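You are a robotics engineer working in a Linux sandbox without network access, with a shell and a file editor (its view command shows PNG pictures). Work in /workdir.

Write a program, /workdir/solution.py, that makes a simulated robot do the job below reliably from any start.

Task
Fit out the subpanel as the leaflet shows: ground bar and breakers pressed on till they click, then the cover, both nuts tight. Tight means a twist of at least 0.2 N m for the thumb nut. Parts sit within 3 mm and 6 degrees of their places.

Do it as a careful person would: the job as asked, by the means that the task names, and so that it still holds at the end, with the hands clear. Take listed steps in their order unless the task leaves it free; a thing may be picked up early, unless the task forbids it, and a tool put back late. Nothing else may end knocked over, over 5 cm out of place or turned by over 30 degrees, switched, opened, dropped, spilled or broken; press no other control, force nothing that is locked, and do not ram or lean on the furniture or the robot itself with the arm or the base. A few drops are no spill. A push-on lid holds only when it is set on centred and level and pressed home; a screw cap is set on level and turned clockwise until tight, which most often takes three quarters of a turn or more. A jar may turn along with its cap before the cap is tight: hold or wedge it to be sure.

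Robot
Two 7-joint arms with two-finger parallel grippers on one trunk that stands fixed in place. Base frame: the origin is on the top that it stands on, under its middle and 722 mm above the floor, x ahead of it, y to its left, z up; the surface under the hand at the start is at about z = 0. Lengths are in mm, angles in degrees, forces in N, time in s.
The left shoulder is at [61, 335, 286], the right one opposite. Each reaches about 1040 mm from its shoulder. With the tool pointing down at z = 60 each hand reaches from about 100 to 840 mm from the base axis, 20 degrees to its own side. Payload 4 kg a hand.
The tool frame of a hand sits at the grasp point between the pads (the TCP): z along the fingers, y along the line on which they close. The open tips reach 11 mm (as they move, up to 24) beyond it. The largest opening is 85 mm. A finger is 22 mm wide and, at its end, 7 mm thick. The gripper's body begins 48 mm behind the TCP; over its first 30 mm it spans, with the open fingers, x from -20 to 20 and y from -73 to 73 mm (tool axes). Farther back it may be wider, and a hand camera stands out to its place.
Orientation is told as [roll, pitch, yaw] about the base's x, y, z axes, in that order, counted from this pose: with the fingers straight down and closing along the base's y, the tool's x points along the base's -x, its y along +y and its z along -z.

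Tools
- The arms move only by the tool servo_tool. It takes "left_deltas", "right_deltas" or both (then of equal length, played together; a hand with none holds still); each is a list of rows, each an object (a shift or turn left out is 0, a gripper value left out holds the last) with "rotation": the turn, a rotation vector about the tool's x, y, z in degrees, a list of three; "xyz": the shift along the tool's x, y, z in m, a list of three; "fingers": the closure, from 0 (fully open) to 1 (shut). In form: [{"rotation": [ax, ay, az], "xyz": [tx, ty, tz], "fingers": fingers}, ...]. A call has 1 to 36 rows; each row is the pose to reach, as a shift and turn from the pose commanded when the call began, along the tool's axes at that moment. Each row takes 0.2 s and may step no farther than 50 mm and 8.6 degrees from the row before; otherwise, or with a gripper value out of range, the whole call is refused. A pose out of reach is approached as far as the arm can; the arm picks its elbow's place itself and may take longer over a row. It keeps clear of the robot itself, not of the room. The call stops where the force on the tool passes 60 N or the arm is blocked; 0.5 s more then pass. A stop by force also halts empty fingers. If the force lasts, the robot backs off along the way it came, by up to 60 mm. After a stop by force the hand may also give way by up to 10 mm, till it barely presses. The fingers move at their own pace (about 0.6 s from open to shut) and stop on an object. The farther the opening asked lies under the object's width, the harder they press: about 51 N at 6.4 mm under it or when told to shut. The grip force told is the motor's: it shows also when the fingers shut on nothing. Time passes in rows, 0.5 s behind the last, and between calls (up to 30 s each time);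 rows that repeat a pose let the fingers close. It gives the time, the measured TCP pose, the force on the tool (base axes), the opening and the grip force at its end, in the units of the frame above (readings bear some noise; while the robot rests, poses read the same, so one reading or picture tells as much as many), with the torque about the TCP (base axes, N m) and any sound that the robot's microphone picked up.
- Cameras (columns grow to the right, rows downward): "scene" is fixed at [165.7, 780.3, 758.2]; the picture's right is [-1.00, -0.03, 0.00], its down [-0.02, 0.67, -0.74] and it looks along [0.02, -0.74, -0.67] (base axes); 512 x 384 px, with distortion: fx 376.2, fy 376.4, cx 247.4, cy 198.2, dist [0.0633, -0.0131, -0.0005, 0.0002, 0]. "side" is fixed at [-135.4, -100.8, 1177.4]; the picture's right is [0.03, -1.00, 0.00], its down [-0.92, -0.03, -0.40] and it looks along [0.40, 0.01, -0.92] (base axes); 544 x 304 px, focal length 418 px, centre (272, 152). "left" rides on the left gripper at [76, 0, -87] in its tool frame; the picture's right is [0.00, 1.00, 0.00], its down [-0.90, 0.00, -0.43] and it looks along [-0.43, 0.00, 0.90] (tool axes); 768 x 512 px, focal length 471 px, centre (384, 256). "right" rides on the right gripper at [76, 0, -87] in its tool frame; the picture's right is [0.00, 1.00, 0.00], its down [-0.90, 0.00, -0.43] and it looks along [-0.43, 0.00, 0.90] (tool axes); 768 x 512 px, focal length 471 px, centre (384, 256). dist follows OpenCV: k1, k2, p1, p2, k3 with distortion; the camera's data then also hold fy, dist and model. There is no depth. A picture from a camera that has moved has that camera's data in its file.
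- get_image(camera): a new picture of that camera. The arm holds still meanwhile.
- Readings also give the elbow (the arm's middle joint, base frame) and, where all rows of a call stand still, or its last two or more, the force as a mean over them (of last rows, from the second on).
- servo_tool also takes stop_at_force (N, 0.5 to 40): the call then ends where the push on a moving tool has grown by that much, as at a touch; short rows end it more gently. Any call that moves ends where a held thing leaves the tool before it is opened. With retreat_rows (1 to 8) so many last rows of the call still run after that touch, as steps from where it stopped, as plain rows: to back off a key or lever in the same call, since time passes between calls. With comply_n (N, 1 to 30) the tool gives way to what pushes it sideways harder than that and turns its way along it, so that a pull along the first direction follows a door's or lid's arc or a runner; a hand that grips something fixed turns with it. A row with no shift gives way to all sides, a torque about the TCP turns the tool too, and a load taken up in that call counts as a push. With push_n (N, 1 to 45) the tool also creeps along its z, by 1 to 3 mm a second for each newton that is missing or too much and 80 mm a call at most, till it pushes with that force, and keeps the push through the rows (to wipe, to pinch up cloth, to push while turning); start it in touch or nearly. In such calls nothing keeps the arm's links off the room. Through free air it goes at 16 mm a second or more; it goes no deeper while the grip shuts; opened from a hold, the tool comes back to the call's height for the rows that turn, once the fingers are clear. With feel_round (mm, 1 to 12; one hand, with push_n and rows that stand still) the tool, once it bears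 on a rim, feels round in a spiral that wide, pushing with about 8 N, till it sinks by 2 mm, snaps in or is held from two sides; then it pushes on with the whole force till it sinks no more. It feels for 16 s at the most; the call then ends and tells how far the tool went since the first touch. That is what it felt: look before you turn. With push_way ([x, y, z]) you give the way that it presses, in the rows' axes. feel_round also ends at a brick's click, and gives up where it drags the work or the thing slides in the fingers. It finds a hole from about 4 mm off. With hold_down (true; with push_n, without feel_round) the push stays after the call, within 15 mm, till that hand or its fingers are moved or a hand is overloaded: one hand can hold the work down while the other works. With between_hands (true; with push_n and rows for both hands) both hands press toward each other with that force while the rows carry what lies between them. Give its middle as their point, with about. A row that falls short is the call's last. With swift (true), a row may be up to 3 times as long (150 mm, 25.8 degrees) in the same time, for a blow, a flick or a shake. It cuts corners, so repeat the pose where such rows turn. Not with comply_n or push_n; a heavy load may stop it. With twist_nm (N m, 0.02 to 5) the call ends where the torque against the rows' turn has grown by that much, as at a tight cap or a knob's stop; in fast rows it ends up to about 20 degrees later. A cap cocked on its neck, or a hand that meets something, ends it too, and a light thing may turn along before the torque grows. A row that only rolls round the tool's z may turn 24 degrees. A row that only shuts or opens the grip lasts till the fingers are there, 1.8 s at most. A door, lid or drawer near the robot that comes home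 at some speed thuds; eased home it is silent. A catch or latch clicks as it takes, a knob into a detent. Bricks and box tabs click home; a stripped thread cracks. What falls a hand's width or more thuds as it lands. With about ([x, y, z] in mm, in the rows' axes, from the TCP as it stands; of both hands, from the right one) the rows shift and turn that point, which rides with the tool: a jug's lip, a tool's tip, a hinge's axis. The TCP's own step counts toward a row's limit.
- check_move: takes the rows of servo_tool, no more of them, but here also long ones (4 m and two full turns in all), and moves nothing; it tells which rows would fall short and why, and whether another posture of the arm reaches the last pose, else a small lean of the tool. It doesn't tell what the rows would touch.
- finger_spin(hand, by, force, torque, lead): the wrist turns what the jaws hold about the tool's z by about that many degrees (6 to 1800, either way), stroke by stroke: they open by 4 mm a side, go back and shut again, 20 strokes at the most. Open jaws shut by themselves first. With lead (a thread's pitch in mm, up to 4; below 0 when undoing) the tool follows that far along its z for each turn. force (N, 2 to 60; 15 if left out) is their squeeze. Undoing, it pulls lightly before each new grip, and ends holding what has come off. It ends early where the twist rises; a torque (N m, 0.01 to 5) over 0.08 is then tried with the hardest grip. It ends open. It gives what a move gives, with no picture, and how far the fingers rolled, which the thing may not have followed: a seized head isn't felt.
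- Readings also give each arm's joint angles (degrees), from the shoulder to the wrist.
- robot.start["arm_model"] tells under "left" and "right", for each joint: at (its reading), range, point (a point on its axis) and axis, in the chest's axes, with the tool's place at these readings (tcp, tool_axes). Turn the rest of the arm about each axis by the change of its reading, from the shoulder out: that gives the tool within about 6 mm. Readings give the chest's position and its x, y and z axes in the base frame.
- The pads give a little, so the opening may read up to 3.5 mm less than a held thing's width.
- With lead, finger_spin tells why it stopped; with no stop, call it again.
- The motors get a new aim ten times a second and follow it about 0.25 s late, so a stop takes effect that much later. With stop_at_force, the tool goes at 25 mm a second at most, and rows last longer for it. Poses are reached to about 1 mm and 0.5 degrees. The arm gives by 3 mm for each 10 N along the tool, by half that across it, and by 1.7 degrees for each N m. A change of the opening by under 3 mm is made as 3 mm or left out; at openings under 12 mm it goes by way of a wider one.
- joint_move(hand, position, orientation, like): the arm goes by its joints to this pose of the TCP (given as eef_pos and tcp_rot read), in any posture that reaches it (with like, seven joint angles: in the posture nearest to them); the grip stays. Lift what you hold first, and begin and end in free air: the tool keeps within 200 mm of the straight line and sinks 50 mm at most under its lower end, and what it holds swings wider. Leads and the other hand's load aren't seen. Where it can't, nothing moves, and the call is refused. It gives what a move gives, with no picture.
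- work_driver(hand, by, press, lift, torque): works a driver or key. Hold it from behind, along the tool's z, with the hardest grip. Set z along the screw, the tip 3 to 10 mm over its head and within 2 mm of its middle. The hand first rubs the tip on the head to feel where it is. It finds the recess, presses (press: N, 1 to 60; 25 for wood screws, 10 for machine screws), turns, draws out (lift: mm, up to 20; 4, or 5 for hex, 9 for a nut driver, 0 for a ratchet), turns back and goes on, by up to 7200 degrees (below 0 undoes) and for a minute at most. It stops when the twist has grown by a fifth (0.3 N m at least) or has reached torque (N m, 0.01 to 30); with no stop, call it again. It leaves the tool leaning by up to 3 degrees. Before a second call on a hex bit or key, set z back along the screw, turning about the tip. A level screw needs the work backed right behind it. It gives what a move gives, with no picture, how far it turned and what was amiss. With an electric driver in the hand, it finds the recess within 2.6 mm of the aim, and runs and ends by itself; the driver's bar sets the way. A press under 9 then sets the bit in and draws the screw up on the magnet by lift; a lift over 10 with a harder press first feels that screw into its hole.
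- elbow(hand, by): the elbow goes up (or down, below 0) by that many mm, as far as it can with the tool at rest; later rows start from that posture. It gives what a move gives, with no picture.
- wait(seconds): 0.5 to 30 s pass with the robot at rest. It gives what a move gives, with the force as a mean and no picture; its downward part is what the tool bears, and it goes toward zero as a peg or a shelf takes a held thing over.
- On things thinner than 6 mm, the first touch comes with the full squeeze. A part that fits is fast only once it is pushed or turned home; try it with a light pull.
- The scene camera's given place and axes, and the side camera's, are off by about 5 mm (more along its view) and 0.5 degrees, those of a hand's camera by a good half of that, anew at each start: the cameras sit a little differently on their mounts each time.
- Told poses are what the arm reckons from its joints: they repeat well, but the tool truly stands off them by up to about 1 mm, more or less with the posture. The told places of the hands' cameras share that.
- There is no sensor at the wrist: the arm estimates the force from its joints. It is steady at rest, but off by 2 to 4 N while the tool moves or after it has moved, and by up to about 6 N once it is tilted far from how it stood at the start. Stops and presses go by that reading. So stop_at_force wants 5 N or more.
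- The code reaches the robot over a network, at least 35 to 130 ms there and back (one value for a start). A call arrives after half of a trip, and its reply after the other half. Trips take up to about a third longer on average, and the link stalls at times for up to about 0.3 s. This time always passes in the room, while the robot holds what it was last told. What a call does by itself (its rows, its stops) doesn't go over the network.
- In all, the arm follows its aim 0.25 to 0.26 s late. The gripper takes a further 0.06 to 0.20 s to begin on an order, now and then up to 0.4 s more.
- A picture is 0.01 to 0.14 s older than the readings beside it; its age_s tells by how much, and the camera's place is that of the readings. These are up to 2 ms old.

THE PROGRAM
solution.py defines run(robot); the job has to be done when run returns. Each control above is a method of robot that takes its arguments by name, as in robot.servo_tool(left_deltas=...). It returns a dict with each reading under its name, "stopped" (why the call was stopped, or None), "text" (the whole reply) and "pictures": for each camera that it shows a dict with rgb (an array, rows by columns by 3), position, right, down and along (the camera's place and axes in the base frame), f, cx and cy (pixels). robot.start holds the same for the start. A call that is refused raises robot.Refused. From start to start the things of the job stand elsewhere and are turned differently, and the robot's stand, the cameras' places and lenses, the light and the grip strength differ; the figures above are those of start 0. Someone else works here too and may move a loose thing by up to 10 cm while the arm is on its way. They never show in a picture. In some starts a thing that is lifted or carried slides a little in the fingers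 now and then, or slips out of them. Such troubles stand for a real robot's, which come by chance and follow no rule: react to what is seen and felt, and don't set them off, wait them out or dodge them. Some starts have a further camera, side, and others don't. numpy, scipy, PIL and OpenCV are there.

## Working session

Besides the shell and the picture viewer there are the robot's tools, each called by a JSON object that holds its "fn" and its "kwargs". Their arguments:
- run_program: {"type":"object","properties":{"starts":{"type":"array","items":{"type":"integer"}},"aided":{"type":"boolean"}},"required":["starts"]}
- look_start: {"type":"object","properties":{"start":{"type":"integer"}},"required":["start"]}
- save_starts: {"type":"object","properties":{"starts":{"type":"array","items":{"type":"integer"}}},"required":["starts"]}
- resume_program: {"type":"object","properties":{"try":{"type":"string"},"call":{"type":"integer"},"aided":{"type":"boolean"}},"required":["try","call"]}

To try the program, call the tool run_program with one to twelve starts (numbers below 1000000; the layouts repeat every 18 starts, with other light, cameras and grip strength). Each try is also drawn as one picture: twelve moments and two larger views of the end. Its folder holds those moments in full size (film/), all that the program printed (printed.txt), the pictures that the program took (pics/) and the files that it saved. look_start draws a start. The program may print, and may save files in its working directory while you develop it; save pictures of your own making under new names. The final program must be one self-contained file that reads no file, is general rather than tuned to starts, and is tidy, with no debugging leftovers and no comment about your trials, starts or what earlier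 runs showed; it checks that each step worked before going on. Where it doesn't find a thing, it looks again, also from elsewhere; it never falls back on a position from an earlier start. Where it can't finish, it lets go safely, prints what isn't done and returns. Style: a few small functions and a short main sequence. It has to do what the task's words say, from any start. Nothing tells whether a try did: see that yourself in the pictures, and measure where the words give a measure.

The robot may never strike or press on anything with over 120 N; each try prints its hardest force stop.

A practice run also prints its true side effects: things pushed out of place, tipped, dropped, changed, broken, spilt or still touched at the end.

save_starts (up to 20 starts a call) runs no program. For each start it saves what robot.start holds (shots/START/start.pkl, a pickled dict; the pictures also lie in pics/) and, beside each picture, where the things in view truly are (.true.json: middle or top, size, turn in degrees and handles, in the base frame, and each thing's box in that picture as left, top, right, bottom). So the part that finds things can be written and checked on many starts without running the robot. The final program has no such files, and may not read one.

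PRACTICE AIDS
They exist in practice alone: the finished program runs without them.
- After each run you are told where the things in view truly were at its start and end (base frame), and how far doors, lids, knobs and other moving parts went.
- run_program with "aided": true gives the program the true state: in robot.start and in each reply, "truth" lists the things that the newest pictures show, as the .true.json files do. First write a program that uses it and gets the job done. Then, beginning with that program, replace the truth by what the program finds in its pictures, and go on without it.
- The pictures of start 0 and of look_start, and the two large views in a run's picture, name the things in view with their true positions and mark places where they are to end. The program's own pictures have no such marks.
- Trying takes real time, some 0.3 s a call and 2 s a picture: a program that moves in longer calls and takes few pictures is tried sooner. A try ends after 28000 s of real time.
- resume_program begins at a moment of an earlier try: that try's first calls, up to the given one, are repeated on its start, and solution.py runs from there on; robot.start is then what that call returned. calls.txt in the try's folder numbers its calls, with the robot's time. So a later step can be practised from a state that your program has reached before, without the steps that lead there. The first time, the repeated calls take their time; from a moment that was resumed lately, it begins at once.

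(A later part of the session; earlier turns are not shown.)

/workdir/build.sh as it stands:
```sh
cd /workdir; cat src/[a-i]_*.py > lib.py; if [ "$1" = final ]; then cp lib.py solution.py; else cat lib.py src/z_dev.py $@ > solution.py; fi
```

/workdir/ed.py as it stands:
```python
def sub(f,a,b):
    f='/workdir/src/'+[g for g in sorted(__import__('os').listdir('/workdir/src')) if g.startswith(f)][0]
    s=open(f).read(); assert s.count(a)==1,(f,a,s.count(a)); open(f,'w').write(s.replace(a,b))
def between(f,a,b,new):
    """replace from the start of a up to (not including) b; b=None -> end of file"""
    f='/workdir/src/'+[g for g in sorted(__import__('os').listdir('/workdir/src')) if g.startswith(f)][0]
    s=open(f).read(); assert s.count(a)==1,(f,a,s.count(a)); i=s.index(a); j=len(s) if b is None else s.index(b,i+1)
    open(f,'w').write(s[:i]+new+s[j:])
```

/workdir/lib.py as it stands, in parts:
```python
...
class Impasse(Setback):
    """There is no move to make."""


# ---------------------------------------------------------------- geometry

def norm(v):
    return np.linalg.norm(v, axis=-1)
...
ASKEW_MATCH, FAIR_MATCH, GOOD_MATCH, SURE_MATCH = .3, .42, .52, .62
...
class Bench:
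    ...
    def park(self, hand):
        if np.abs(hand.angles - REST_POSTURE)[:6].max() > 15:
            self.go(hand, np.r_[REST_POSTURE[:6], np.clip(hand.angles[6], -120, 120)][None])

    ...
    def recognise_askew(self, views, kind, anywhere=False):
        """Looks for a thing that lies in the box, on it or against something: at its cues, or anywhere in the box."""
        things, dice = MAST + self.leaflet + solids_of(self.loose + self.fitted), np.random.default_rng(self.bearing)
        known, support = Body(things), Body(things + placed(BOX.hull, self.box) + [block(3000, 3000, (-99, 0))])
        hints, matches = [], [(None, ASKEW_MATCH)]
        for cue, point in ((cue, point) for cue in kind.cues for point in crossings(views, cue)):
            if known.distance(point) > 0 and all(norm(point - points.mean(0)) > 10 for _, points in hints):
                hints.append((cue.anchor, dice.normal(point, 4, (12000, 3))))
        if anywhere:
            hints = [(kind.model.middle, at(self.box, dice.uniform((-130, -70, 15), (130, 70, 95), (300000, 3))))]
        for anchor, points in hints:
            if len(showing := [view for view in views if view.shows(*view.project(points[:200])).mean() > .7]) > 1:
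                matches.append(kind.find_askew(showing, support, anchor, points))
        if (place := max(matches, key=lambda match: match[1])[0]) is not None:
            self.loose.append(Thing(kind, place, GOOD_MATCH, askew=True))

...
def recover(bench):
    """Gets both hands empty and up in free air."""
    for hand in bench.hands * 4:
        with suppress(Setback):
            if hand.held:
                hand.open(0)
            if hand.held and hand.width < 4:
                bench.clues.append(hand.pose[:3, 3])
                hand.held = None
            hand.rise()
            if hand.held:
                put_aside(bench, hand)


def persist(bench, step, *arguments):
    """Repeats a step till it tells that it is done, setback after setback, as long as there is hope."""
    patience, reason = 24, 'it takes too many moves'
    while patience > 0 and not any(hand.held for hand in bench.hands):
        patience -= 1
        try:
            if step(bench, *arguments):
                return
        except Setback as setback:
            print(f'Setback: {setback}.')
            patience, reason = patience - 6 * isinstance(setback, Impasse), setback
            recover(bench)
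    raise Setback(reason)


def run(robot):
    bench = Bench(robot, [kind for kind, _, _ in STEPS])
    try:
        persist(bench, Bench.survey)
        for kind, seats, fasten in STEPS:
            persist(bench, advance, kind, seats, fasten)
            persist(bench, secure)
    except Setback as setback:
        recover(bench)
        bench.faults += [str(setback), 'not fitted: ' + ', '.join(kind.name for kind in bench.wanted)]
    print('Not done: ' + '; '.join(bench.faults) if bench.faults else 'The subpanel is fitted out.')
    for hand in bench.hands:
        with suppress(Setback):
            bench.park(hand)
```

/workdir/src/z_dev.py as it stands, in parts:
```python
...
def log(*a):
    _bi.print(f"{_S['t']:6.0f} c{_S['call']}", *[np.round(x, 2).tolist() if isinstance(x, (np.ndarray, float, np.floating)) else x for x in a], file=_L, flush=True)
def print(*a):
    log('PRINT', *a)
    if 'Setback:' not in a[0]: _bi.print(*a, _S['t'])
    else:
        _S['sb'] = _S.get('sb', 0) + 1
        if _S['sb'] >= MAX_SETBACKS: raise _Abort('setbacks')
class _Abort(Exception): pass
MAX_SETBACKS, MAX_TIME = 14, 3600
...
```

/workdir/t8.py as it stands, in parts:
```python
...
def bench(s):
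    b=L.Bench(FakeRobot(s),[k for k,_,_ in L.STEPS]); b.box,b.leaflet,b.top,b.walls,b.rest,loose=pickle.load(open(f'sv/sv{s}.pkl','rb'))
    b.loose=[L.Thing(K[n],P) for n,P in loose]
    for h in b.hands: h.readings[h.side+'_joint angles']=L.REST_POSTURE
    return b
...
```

```bash
cd /workdir; cat src/d_vision*.py; cat /tmp/o_a.txt
```

```text
# ---------------------------------------------------------------- seeing

# Log brightness against the bench nearby, log red/green and log green/blue.
SHADES = {'wood': (0, .16, .29), 'dark': (-.8, .02, .05), 'grey': (0, .01, .05),
          'red': (-.4, .85, .14), 'green': (-.35, -.57, .48), 'blue': (-.25, -.35, -.41),
          'paper': (.35, .06, .12), 'steel': (.3, .01, .05), 'hole': (-1.4, .05, .08),
          'black': (-1.1, .02, .05), 'rim': (.25, .01, .05), 'brass': (-.25, .24, .84)}
WOOD, BLACK, DARK, GREY, WHITE, RED, GREEN, BLUE = range(8)
# How well a pixel with each label suits a surface of each colour.
SUITS = {'wood': (1, .3, .3, .4, .4, .4, .4, .4), 'dark': (0, 1, 1, .4, .4, .3, .3, .3),
         'black': (0, 1, .6, .2, .2, .6, .6, .6), 'grey': (0, .2, .8, 1, 1, 0, 0, 0),
         'paper': (0, .5, .6, 1, 1, .3, .3, .3), 'steel': (.8, .5, .7, 1, 1, 0, 0, 0),
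         'red': (0, 0, 0, .3, .3, 1, 0, 0), 'green': (0, 0, 0, .3, .3, 0, 1, 0), 'blue': (0, 0, 0, .3, .3, 0, 0, 1),
         'brass': (1, .3, .4, .2, .2, .6, 1, 0)}
# A patch that gives a thing away: its labels, its least and greatest area, its place on the thing, its least width.
Cue = namedtuple('Cue', 'labels least most anchor pixels', defaults=[3])
CELL = 8


def shades_of(rgb):
    """The picture in the terms of SHADES, levelled on the wood in it."""
    log = np.log(cv2.GaussianBlur(rgb.astype(np.float32), (0, 0), .7) + 12)
    shades = np.dstack([log.mean(2), -np.diff(log)])
    coarse = cv2.resize(shades, None, fx=1 / CELL, fy=1 / CELL, interpolation=cv2.INTER_AREA)
    wood = (norm(coarse[..., 1:] - SHADES['wood'][1:]) < .11) & (coarse[..., 0] > 4.2)
    typical = np.median(coarse[wood], 0) if wood.mean() > .03 else np.add(SHADES['wood'], (4.85, 0, 0))
    excess, share = (cv2.GaussianBlur(layer.astype(np.float32), (0, 0), 7)
                     for layer in (wood * (coarse[..., 0] - typical[0]), wood))
    shades[..., 0] -= cv2.resize(excess / (share + .03), rgb.shape[1::-1])
    return (shades - typical + SHADES['wood']).astype(np.float32)


def labels_of(shades):
    bright, redness, warmth = cv2.split(shades)
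    woody = redness + warmth > .29
    return np.select([redness - .5 * warmth > .38, warmth - 1.5 * redness > .6, redness + warmth < -.3,
                      bright < -.85, bright < np.where(woody, -.7, -.4), woody, bright > .2],
                     [RED, GREEN, BLUE, BLACK, DARK, WOOD, WHITE], GREY).astype(np.uint8)


def tones_of(shades):
    """Shades on a linear scale, on which a blurred edge stays in its place."""
    tones = shades * np.float32(2)
    tones[..., 0] = 1
    return tones * np.exp(shades[..., :1])


class Model(Body):
    """A body with what it takes to match it in pictures."""

    def __init__(self, solids):
        super().__init__(solids)
        self.colours = np.array([colour for _, colour in solids] + ['wood'])
        self.tones = tones_of(np.array([SHADES[colour] for colour in self.colours]))
        self.corners = np.vstack([rings.reshape(-1, 3) for rings, _ in solids])
        self.low, self.high = self.corners.min(0), self.corners.max(0)
        self.middle = (self.low + self.high) / 2
        edges = []
        for rings, _ in solids:
            points, directions = edge_points(rings)
            radius = min(2, .14 * np.ptp(rings, (0, 1)).min()) * (len(rings[0]) == 4)
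            edges.append((points, directions, radius * np.sign(points - rings.mean((0, 1))) * (directions == 0)))
        self.points, self.directions, self.bevels = map(np.vstack, zip(*edges))

    def contour(self, eye):
        """The edge points as they are seen from the eye, drawn in where the edges are rounded."""
        normals = unit(np.cross(self.directions, self.points - eye) + 1e-9)
        height = (normals * self.bevels).sum(1)
        inset = np.sign(height) * np.maximum(np.abs(height) - np.abs(self.bevels).max(1), 0)
        return self.points - inset[:, None] * normals

    def seen(self, view, place, pixels):
        """The depth and the solid at these pixels; the solid is -1 beside the model."""
        camera = inv(place) @ view.place
        depth, solid = self.cast(camera[:3, 3], view.rays(pixels) @ camera[:3, :3].T)
        return depth, np.where(np.isfinite(depth), solid, -1)


class View:
    """A picture of a hand camera, and how deep it is clear of the solids in the way."""

    def __init__(self, picture, hand, in_the_way):
        self.hand = hand
        self.told = frame(squared(np.c_[picture['right'], picture['down'], picture['along']]),
                          picture['position'])
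        self.focal, self.centre = picture['f'], np.array([picture['cx'], picture['cy']]) - .5
        shades = shades_of(picture['rgb'])
        self.tones, self.labels = tones_of(shades), labels_of(shades)
        self.size = np.array(self.labels.shape[::-1])
        self.clear = np.full(self.size[::-1] // CELL, 1e4, np.float32)
        self.clear = self.behind(in_the_way).clear

    @property
    def place(self):
        return self.told @ self.hand.mount

    def rays(self, pixels):
        return np.c_[(pixels - self.centre) / self.focal, np.ones(len(pixels))]

    def project(self, points, mount=np.eye(4)):
        local = at(inv(self.place @ mount), points)
        return local[:, :2] / np.maximum(local[:, 2:], 1) * self.focal + self.centre, local[:, 2]

    def at_height(self, pixels, height):
        rays, origin = self.rays(pixels) @ self.place[:3, :3].T, self.place[:3, 3]
        return origin + rays * (height - origin[2]) / np.minimum(rays[:, 2:], -1e-3)

    def behind(self, solids):
        """The same view with more solids in the way."""
        if not solids:
            return self
        cells = np.indices(self.clear.shape)[::-1].reshape(2, -1).T
        rays = self.rays((cells + .5) * CELL) @ self.place[:3, :3].T
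        depth = Body(solids).cast(self.place[:3, 3], rays)[0].reshape(self.clear.shape)
        view = copy(self)
        view.clear = np.minimum(self.clear, cv2.erode(depth.astype(np.float32), np.ones((3, 3))))
        return view

    def shows(self, pixels, depth):
        column, row = np.moveaxis(np.clip(pixels, 0, self.size - 1).astype(int) // CELL, -1, 0)
        inside = ((pixels > 3) & (pixels < self.size - 4)).all(-1)
        return inside & (depth > 20) & (self.clear[row, column] > depth - 12)

    def sample(self, layer, pixels):
        column, row = np.moveaxis(np.clip(pixels + .5, 0, self.size - 1).astype(int), -1, 0)
        return layer[row, column]

    def label_at(self, pixels):
        return self.sample(self.labels, pixels)

    def blobs(self, cue):
        """Middles of the patches that fit the cue."""
        mask = cv2.morphologyEx(np.isin(self.labels, cue.labels).astype(np.uint8), cv2.MORPH_CLOSE, np.ones((7, 7)))
        disc = np.hypot(*np.indices((cue.pixels, cue.pixels)) - cue.pixels // 2) < cue.pixels / 2
        mask = cv2.morphologyEx(mask, cv2.MORPH_OPEN, disc.astype(np.uint8))
        _, _, stats, middles = cv2.connectedComponentsWithStats(mask)
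        depth = self.project(self.at_height(middles[1:], 10))[1]
        area = stats[1:, cv2.CC_STAT_AREA] * (depth / self.focal) ** 2
        fitting = (area > cue.least) & (area < cue.most) & (depth < 1100)
        return middles[1:][fitting & self.shows(middles[1:], depth - 50)]


def overlap(view, model, place, play=0):
    """How well the model's colours suit the picture, and the place, shifted by up to `play` cells."""
    corners, depth = view.project(at(place, model.corners))
    low, high = corners.min(0), corners.max(0)
    cell = np.sqrt(np.prod(high - low)) / 22
    if depth.min() < 30 or not 0.5 < cell < 60:
        return 0, place
    grid = np.stack(np.meshgrid(*map(np.arange, low - 1.5 * cell, high + 2 * cell, [cell] * 2)), 2)
    hit, solid = model.seen(view, place, grid.reshape(-1, 2))
    near = cv2.dilate((solid >= 0).reshape(grid.shape[:2]).astype(np.uint8), np.ones((4, 4))).ravel() > 0
    shifts = np.array(list(product(range(-play, play + 1), repeat=2))) * cell
    pixels = grid.reshape(-1, 2)[near] + shifts[:, None]
    shown = view.shows(pixels, np.minimum(hit[near], depth.mean()))
    labels, colours = view.label_at(pixels), model.colours[solid[near]]
    scores = []
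    for colour in set(colours) & set(SUITS):
        chosen = colours == colour
        suited = np.array(SUITS[colour])[labels[:, chosen]]
        scores.append(np.where(shown[:, chosen], suited, .6).mean(1))
    scores = np.mean(scores, 0)
    middle = at(place, [model.middle])
    shift = view.at_height(view.project(middle)[0] + shifts[scores.argmax()], middle[0, 2]) - middle
    return scores.max(), pose(*shift[0]) @ place


def bare(view, model, place):
    """Whether the picture shows the bench where the model's solid colours should be."""
    corners = view.project(at(place, model.corners))[0]
    pixels = np.array(list(product(*np.linspace(corners.min(0), corners.max(0), 30).T)))
    depth, solid = model.seen(view, place, pixels)
    inside = (solid >= 0) & (model.colours[solid] != 'steel')
    wood = view.shows(pixels, depth) & (view.label_at(pixels) == WOOD)
    return wood[inside].sum() > .45 * inside.sum()


def outline(view, model, place):
    """Edge points that cleanly part two colours here: point, pixel, normal, contrast, share in sight."""
    pixels, depth = view.project(at(place, model.points))
    along = view.project(at(place, model.points + model.directions))[0] - pixels
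    normals = unit(along[:, ::-1] * [-1, 1] + 1e-9)
    index = np.flatnonzero((model.seen(view, place, pixels)[0] > depth - 1)
                           & (norm(along) * depth > .3 * view.focal))
    solids = np.array([model.seen(view, place, (pixels + side * normals)[index])[1] for side in (-.4, .4, -1.6, 1.6)])
    tones = model.tones[solids]
    contrast, wider = tones[1] - tones[0], tones[3] - tones[2]
    clean = norm(wider - contrast) < .5 * norm(contrast)
    contrast[np.isin(model.colours[solids[:2]], ('steel', 'wood')).all(0)] = 0      # a mirror: any contrast
    chosen = clean & view.shows(pixels[index], depth[index])
    points = model.contour(at(inv(place), view.place[:3, 3]))[index[chosen]]
    share = chosen.sum() / max(clean.sum(), 1)
    return points, view.project(at(place, points))[0], normals[index[chosen]], contrast[chosen], share


def find_edges(view, model, place, reach):
    """Follows the outline's normals to the picture's edges: model points, pixels, normals, count sought."""
    points, pixels, normals, contrast, _ = outline(view, model, place)
    if not len(points):
        return points, pixels, normals, 0
    offsets = np.arange(-reach - 2, reach + 2.1, .5)
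    lines = (pixels[:, None] + offsets[:, None] * normals[:, None]).astype(np.float32)
    profile = cv2.remap(view.tones, lines, None, cv2.INTER_LINEAR, borderMode=cv2.BORDER_REPLICATE)
    rise, offsets = profile[:, 4:] - profile[:, :-4], offsets[3:-3]
    rise = np.where(contrast.any(1)[:, None], (rise * unit(contrast + 1e-9)[:, None]).sum(2), norm(rise))
    before, here, after = rise[:, :-2], rise[:, 1:-1], rise[:, 2:]
    peaks = here * (here >= np.maximum(before, after))
    best = np.arange(len(points)), (peaks * np.exp(-.5 * (offsets / reach) ** 2)).argmax(1)
    found = offsets[best[1]] + .25 * ((before - after) / np.minimum(before - 2 * here + after, -1e-6))[best]
    good = peaks[best] > .03 + .08 * norm(contrast)
    return points[good], (pixels + found[:, None] * normals)[good], normals[good], len(points)


def fit(views, model, place, spread, pivot=None, reaches=(6, 4, 2), mount_spread=0):
    """Moves the model onto the pictures' edges; `spread` is the doubt in each of the pivot's six ways.

    Returns its place, the share of its outline that was met and a correction of the camera's mount.
    """
    pivot = pose(*at(place, model.middle)) if pivot is None else pivot
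    scale = np.r_[spread, np.broadcast_to(mount_spread, 6)].astype(float)
    free = np.flatnonzero(scale)

    def frames(values):
        step = np.zeros(12)
        step[free] = values * scale[free]
        return pivot @ screw(step[:6]) @ inv(pivot) @ place, screw(step[6:])

    def misses(values):
        moved, mount = frames(values)
        return np.concatenate([((view.project(at(moved, points), mount)[0] - pixels) * normals).sum(1)
                               for view, (points, pixels, normals, _) in zip(views, edges)])

    def costs(values, soft):
        scaled = misses(values) / soft
        return np.r_[soft * np.sign(scaled) * np.sqrt(np.log1p(scaled ** 2)), values]

    values = np.zeros(len(free))
    for reach in reaches:
        moved, mount = frames(values)
        edges = [find_edges(view, model, view.place @ inv(view.place @ mount) @ moved, reach) for view in views]
        values = least_squares(costs, values, args=[reach / 3], max_nfev=8).x
    near = .9 + .4 * views[0].focal / norm(views[0].place[:3, 3] - pivot[:3, 3])
    met = (np.abs(misses(values)) < near).sum() / (sum(edge[3] for edge in edges) + 10)
    return frames(values)[0], met, frames(values)[1]


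# ---------------------------------------------------------------- seeing a thing that lies askew, on any background

EYES = Rotation.random(150, 0).apply(Z)


@cache
def aspects(model):
    """As seen from each of the EYES: edge points, their directions, face points and how labels suit these."""
    dice, found = np.random.default_rng(0), []
    for eye in model.middle + 400 * EYES:
        edges = dice.choice(np.flatnonzero(model.cast(eye, model.points - eye)[0] > .998), 90)
        rays = dice.uniform(model.low, model.high, (1500, 3)) - eye
        depth, solid = model.cast(eye, rays)
        colours = np.where(np.isfinite(depth), model.colours[solid], '')
        counts = Counter(colours)
        odds = np.array([counts[colour] ** -.5 * (colour in SUITS) for colour in colours])
        faces = dice.choice(len(rays), 60, p=odds / odds.sum())
        found.append((model.points[edges], model.directions[edges], eye + (rays * depth[:, None])[faces],
                      [SUITS[colour] for colour in colours[faces]]))
    return list(map(np.array, zip(*found)))


@lru_cache(6)
def grain(view, blur):
    """The strength and the doubled direction of the edges round each pixel, as a complex number."""
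    light = view.tones[..., :1]
    shades = cv2.GaussianBlur(np.dstack([np.log(light), view.tones[..., 1:] / light / 4]), (0, 0), .8)
    down, right = np.gradient(shades, axis=(0, 1))
    squares = (right + 1j * down) ** 2
    field = squares.sum(2) / (np.abs(squares).sum(2) + .03 ** 2)
    return cv2.GaussianBlur(np.dstack([field.real, field.imag]), (0, 0), blur) @ [1, 1j] * np.hypot(1, blur / 1.6)


def likeness(view, model, places, blur):
    """For each place, how well the picture has edges on the model's edges and its colours on its faces."""
    def pixels(points):
        local = points @ cameras[:, :3, :3].swapaxes(1, 2) + cameras[:, None, :3, 3]
        return local[..., :2] / local[..., 2:] * view.focal + view.centre

    cameras, field = inv(view.place) @ places, grain(view, blur)
    nearest = ((inv(cameras)[:, :3, 3] - model.middle) @ EYES.T).argmax(1)
    edges, directions, faces, suits = (part[nearest] for part in aspects(model))
    along = unit(pixels(edges + directions) - pixels(edges) + 1e-9) @ [1, 1j]
    support = -(view.sample(field, pixels(edges)) * along.conj() ** 2).real
    suited = np.take_along_axis(suits, view.label_at(pixels(faces))[..., None], 2)
    clutter = np.abs(view.sample(field, pixels(faces)))
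    return (support.clip(None, .7).mean(1) / .7 - clutter.mean(1) / 2) * suited.mean((1, 2))


def crossings(views, cue):
    """Points at which the rays to patches that fit the cue meet, in any two views."""
    rays = [(view.place[:3, 3], view.place[:3, :3] @ ray) for view in views for ray in view.rays(view.blobs(cue))]
    for (first, way), (second, other) in combinations(rays, 2):
        if norm(second - first) > 50:
            lengths = np.linalg.lstsq(np.c_[way, -other], second - first, None)[0]
            ends = np.array([first + lengths[0] * way, second + lengths[1] * other])
            if norm(ends[0] - ends[1]) < 10 and -20 < ends[0, 2] < 140:
                yield ends.mean(0)
1023 20 A breaker truth (274, 148, 54) found [[272.2, 146.5, 57.1, 174.1, -0.5, 65.9]] D3:0.59 77s
1009 40 A breaker truth (296, -106, 57) found [[296.1, -105.5, 55.9, -18.6, 88.8, 21.3]] D2:0.72 72s
1026 40 A breaker truth 0 found [[280.5, -210.6, 56.5, 140.8, 10.4, 178.1]] D3:0.31 74s
1013 15 A breaker truth (348, -284, 38) found [[348.3, -283.5, 38.7, -138.7, -32.7, 163.4]] D3:0.56 74s
```

```bash
cd /workdir; cat > e.py <<'E'
from ed import *
sub('g', "hints, matches = [], [(None, ASKEW_MATCH)]", "hints, matches = [], [(None, FAIR_MATCH if anywhere else ASKEW_MATCH)]")
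sub('a', '''    """There is no move to make."""

''', '''    """There is no move to make."""


TROUBLE = (Setback, ValueError)             # the second comes of geometry that has no solution

''')
sub('i', '''    for hand in bench.hands * 4:
        with suppress(Setback):''', '''    for hand in bench.hands * 4:
        with suppress(*TROUBLE):''')
sub('i', "        except Setback as setback:\n            print(", "        except TROUBLE as setback:\n            print(")
sub('i', '''    for hand in bench.hands:
        with suppress(Setback):
            bench.park(hand)''', '''    for hand in bench.hands:
        with suppress(*TROUBLE):
            bench.park(hand)''')
sub('z', '''        _S['sb'] = _S.get('sb', 0) + 1
''', '''        _S['sb'] = _S.get('sb', 0) + 1
        if isinstance(__import__('sys').exc_info()[1], ValueError): log(_tb.format_exc())
''')
E
python e.py; awk 'length>120{print FILENAME": "FNR}' src/[a-i]*; sh build.sh; python -m pyflakes lib.py 2>&1 | head; cat mock.py | head -60; (timeout 500 python mock.py 3 > /tmp/o_a.txt 2>&1 &) ; timeout 500 python mock.py 8 0.15 0.1 > /tmp/o_b.txt 2>&1; sleep 5; tail -5 /tmp/o_a.txt /tmp/o_b.txt
```

```text
python3.13: No module named pyflakes
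"""Crude offline stand-in for the robot, to shake out logic errors. usage: mock.py START [drop_rate]"""
import os; os.environ['OMP_NUM_THREADS']=os.environ['OPENBLAS_NUM_THREADS']='1'
import sys,pickle,runpy,numpy as np,cv2
import lib as L
from lib import pose,at,inv,norm,screw
K={k.name:k for k in [*L.BREAKERS.values(),L.BAR,L.NUT,L.COVER,L.BOX]}
def rgb_of(c):
    b,rg,gb=L.SHADES[c]; g=4.85+b-(rg-gb)/3; return np.exp([g+rg,g,g-gb])-12
class Mock:
    class Refused(Exception): pass
    def __init__(s,st,drop=0,move=0):
        s.start=pickle.load(open(f'/workdir/shots/{st%18}/start.pkl','rb')); s.R={k:v for k,v in s.start.items() if k.startswith(('left_','right_','time'))}
        s.H={k:L.Hand(s,k,s.R,L.Counter()) for k in('left','right')}; s.rng=np.random.default_rng(st); s.drop=drop; s.move=move
        s.box,leaf,top,_,_,loose=pickle.load(open(f'/workdir/sv/sv{st%18}.pkl','rb'))
        s.T=[L.Thing(K[n],P) for n,P in loose]; s.leaf=L.Model(leaf); s.top=top
        s.held={k:None for k in s.H}; s.cmd={k:h.pose for k,h in s.H.items()}; s.fixed=[]
    def set(s,side,P,ang=None):
        h=s.H[side]
        if ang is None: ang=h.arm.follow(h.angles[None],P)[0][0]
        s.R[side+'_joint angles']=list(ang); s.R[side+'_eef_pos']=list(P[:3,3]); s.R[side+'_tcp_rot']=list(L.Rotation.from_matrix((P@L.DOWN)[:3,:3]).as_euler('xyz',degrees=True))
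        if s.held[side]: t,rel=s.held[side]; t.place=P@rel
    def reply(s,dt,stopped=None,text=''):
        s.R['time_s']+=dt; return dict(s.R,stopped=stopped,text=text,pictures={})
    def floor(s,t):
        m=at(inv(s.box),t.middle)
        if abs(m[0])<150 and abs(m[1])<90: return {L.BAR:4,L.COVER:66,L.NUT:73.3 if abs(m[0])>120 else 2.5}.get(t.kind,17 if m[1]<10 else 2.5)
        return 0
    def fall(s,side):
        t,_=s.held[side]; s.held[side]=None; s.R[side+'_width']=0.
        if t.kind is not L.COVER:
            P=pose(*(t.middle+s.rng.normal(0,15,3))[:2],yaw=s.rng.uniform(0,360))@t.kind.rests[s.rng.integers(len(t.kind.rests))]; t.place=P
        else: t.place=L.levelled(t.place)
        t.place=t.kind.raised(t.place,s.floor(t)); print('MOCK drop',t.kind.name,t.middle.round(),s.R['time_s'])
    def joint_move(s,hand,position,orientation,like):
        h=s.H[hand]; d=np.abs(h.angles-like).max(); P=pose(*position,*orientation[::-1])@L.DOWN; s.set(hand,P,np.array(like)); s.cmd[hand]=P
        if s.held[hand] and s.rng.random()<s.drop: s.fall(hand); return s.reply(1,'the held thing left the tool')
        if not s.held[hand] and s.rng.random()<s.move:
            t=min((t for t in s.T if t not in s.fixed),key=lambda t:norm(t.middle-position))
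            for _ in range(30):
                P=pose(*s.rng.uniform(-70,70,2))@t.place; others=L.Body(L.solids_of([u for u in s.T if u is not t]+[L.Thing(L.BOX,s.box)])+L.MAST)
                if others.distance(at(P,t.kind.skin)).min()>20: t.place=P; print('MOCK moved',t.kind.name); break
        return s.reply(d/20+.7)
    def servo_tool(s,left_deltas=None,right_deltas=None,stop_at_force=None,about=(0,0,0),twist_nm=None,push_n=None,**k):
        side,rows=('left',left_deltas) if left_deltas else ('right',right_deltas); assert 1<=len(rows)<=36
        base=s.cmd[side]; prev=last=np.zeros(6); s.R[side+'_torque']=[0,0,0]; text=''; h=s.H[side]
        for r in rows:
            st=np.r_[np.array(r.get('xyz',[0,0,0]))*1000,r.get('rotation',[0,0,0])]
            if norm((st-prev)[:3])>50 or norm((st-prev)[3:])>8.6: raise s.Refused('row too long')
            prev=st; P=s.cmd[side]=base@pose(*about)@screw(st)@inv(pose(*about)); F=0
            if twist_nm and s.held[side]:
                t=s.held[side][0]; t.turned=getattr(t,'turned',0)+norm((st-last)[3:]); last=st
                if t not in s.fixed: s.fixed.append(t)
                if t.turned>2130: s.set(side,P); s.R[side+'_torque']=[0,0,.45]; return s.reply(2,'twist')
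            if s.held[side]:
                t,rel=s.held[side]; pen=s.floor(t)-getattr(t,'turned',0)/360-at(P@rel,t.kind.model.corners)[:,2].min()
                if pen>0:
                    P=pose(z=pen)@P; F=3*pen
                    if F>20 and t not in s.fixed and s.floor(t)>0 and t.kind.pressing: s.fixed.append(t); text='heard: snap'
            s.set(side,P); s.R[side+'_contact_force']=[0,0,F]
            if stop_at_force and F>stop_at_force: return s.reply(2,"stopped: on the row's line")tail: option used in invalid context -- 5
```

```bash
cd /workdir; for f in /tmp/o_a.txt /tmp/o_b.txt; do echo == $f; tail -n 8 $f; done; for d in 3 8; do grep -E "PLAN|PRINT|END|Error" /tmp/mock/m_start$d/log.txt | cut -c1-150 | tail -n 6; done; pgrep -af mock.py
```

```text
== /tmp/o_a.txt
The subpanel is fitted out. 1510.1067244650756
fixed 10 [('grou', [-0.1, 49.9, 4.1]), ('40 A', [-77.6, -26.1, 17.3]), ('20 A', [-39.7, -26.0, 17.2]), ('20 A', [-14.3, -26.0, 17.2]), ('20 A', [36.5, -26.0, 17.1]), ('15 A', [11.1, -26.0, 17.2]), ('15 A', [61.9, -25.9, 17.2]), ('15 A', [90.3, -25.8, 17.1]), ('thum', [-129.2, -0.2, 67.3]), ('thum', [129.2, 0.0, 67.3])]
== /tmp/o_b.txt
MOCK moved thumb nut
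MOCK drop 15 A breaker [321.  33.  12.] 868.1454476178047
MOCK moved 15 A breaker
MOCK drop 15 A breaker [356.  71.  12.] 907.5623885246767
MOCK moved 15 A breaker
MOCK drop 15 A breaker [332.  21.  36.] 963.5116757098041
abort setbacks
fixed 5 [('grou', [0.2, 50.0, 4.1]), ('40 A', [-77.6, -26.0, 17.3]), ('20 A', [-39.7, -25.8, 17.2]), ('20 A', [-11.2, -26.0, 17.2]), ('20 A', [36.5, -26.0, 17.2])]
   920 c508 PLAN 15 A breaker right w42 sp16 lean 0/0 cost 294 [210.0, 60.0, 0.0, 0.0, 0.0, 0.0] -> SEAT [276.1, -369.7, 16.1, -0.0, 0.0, -89.9] cpu 0
   961 c533 PLAN cover right w12 sp16 lean 4/0 cost 140 [318.8, -599.2, 11.7, 3.4, -1.8, 111.1] -> SEAT [301.9, -280.7, 66.1, -0.0, 0.0, -89.9] cpu 0
   997 c556 PLAN thumb nut right w26 sp16 lean 0/0 cost 184 [212.7, -99.2, 0.0, 0.0, 0.0, 70.9] -> SEAT [301.6, -151.5, 68.1, -0.0, 0.0, -89.9] cpu 2
  1252 c666 PLAN thumb nut right w26 sp16 lean 0/0 cost 106 [463.0, -23.6, 0.0, 0.0, 0.0, 52.7] -> SEAT [302.2, -409.9, 68.1, -0.0, 0.0, -89.9] cpu 1
  1510 c776 PRINT The subpanel is fitted out.
  1515 c778 END cpu 291.46
   908 c510 PRINT Setback: the 15 A breaker slipped out.
   910 c511 PLAN 15 A breaker right w48 sp16 lean 15/15 cost 463 [361.9, 376.4, 12.2, 93.5, -90.0, 0.0] ->  [360.0, 187.0, 12.2, 90.0, -90.0, 0.0] cpu
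   928 c520 PRINT Setback: the 15 A breaker does not lie as expected.
   941 c527 PLAN 15 A breaker left w48 sp16 lean 0/0 cost 472 [349.8, 106.4, 12.2, 100.1, -90.0, 0.0] ->  [263.0, 30.0, 12.2, 180.0, -90.0, 0.0] cpu 4
   964 c540 PRINT Setback: the 15 A breaker slipped out.
   964 c540 END cpu 381.36
```

```bash
cd /workdir; rm -f STOP; rm -rf src_v8; cp -r src src_v8; sh build.sh final; wc -l solution.py; grep -nE "open\(['\"f]|pickle|import os|DEV|START" solution.py; python -c "import solution"
```

```text
1883 solution.py
```

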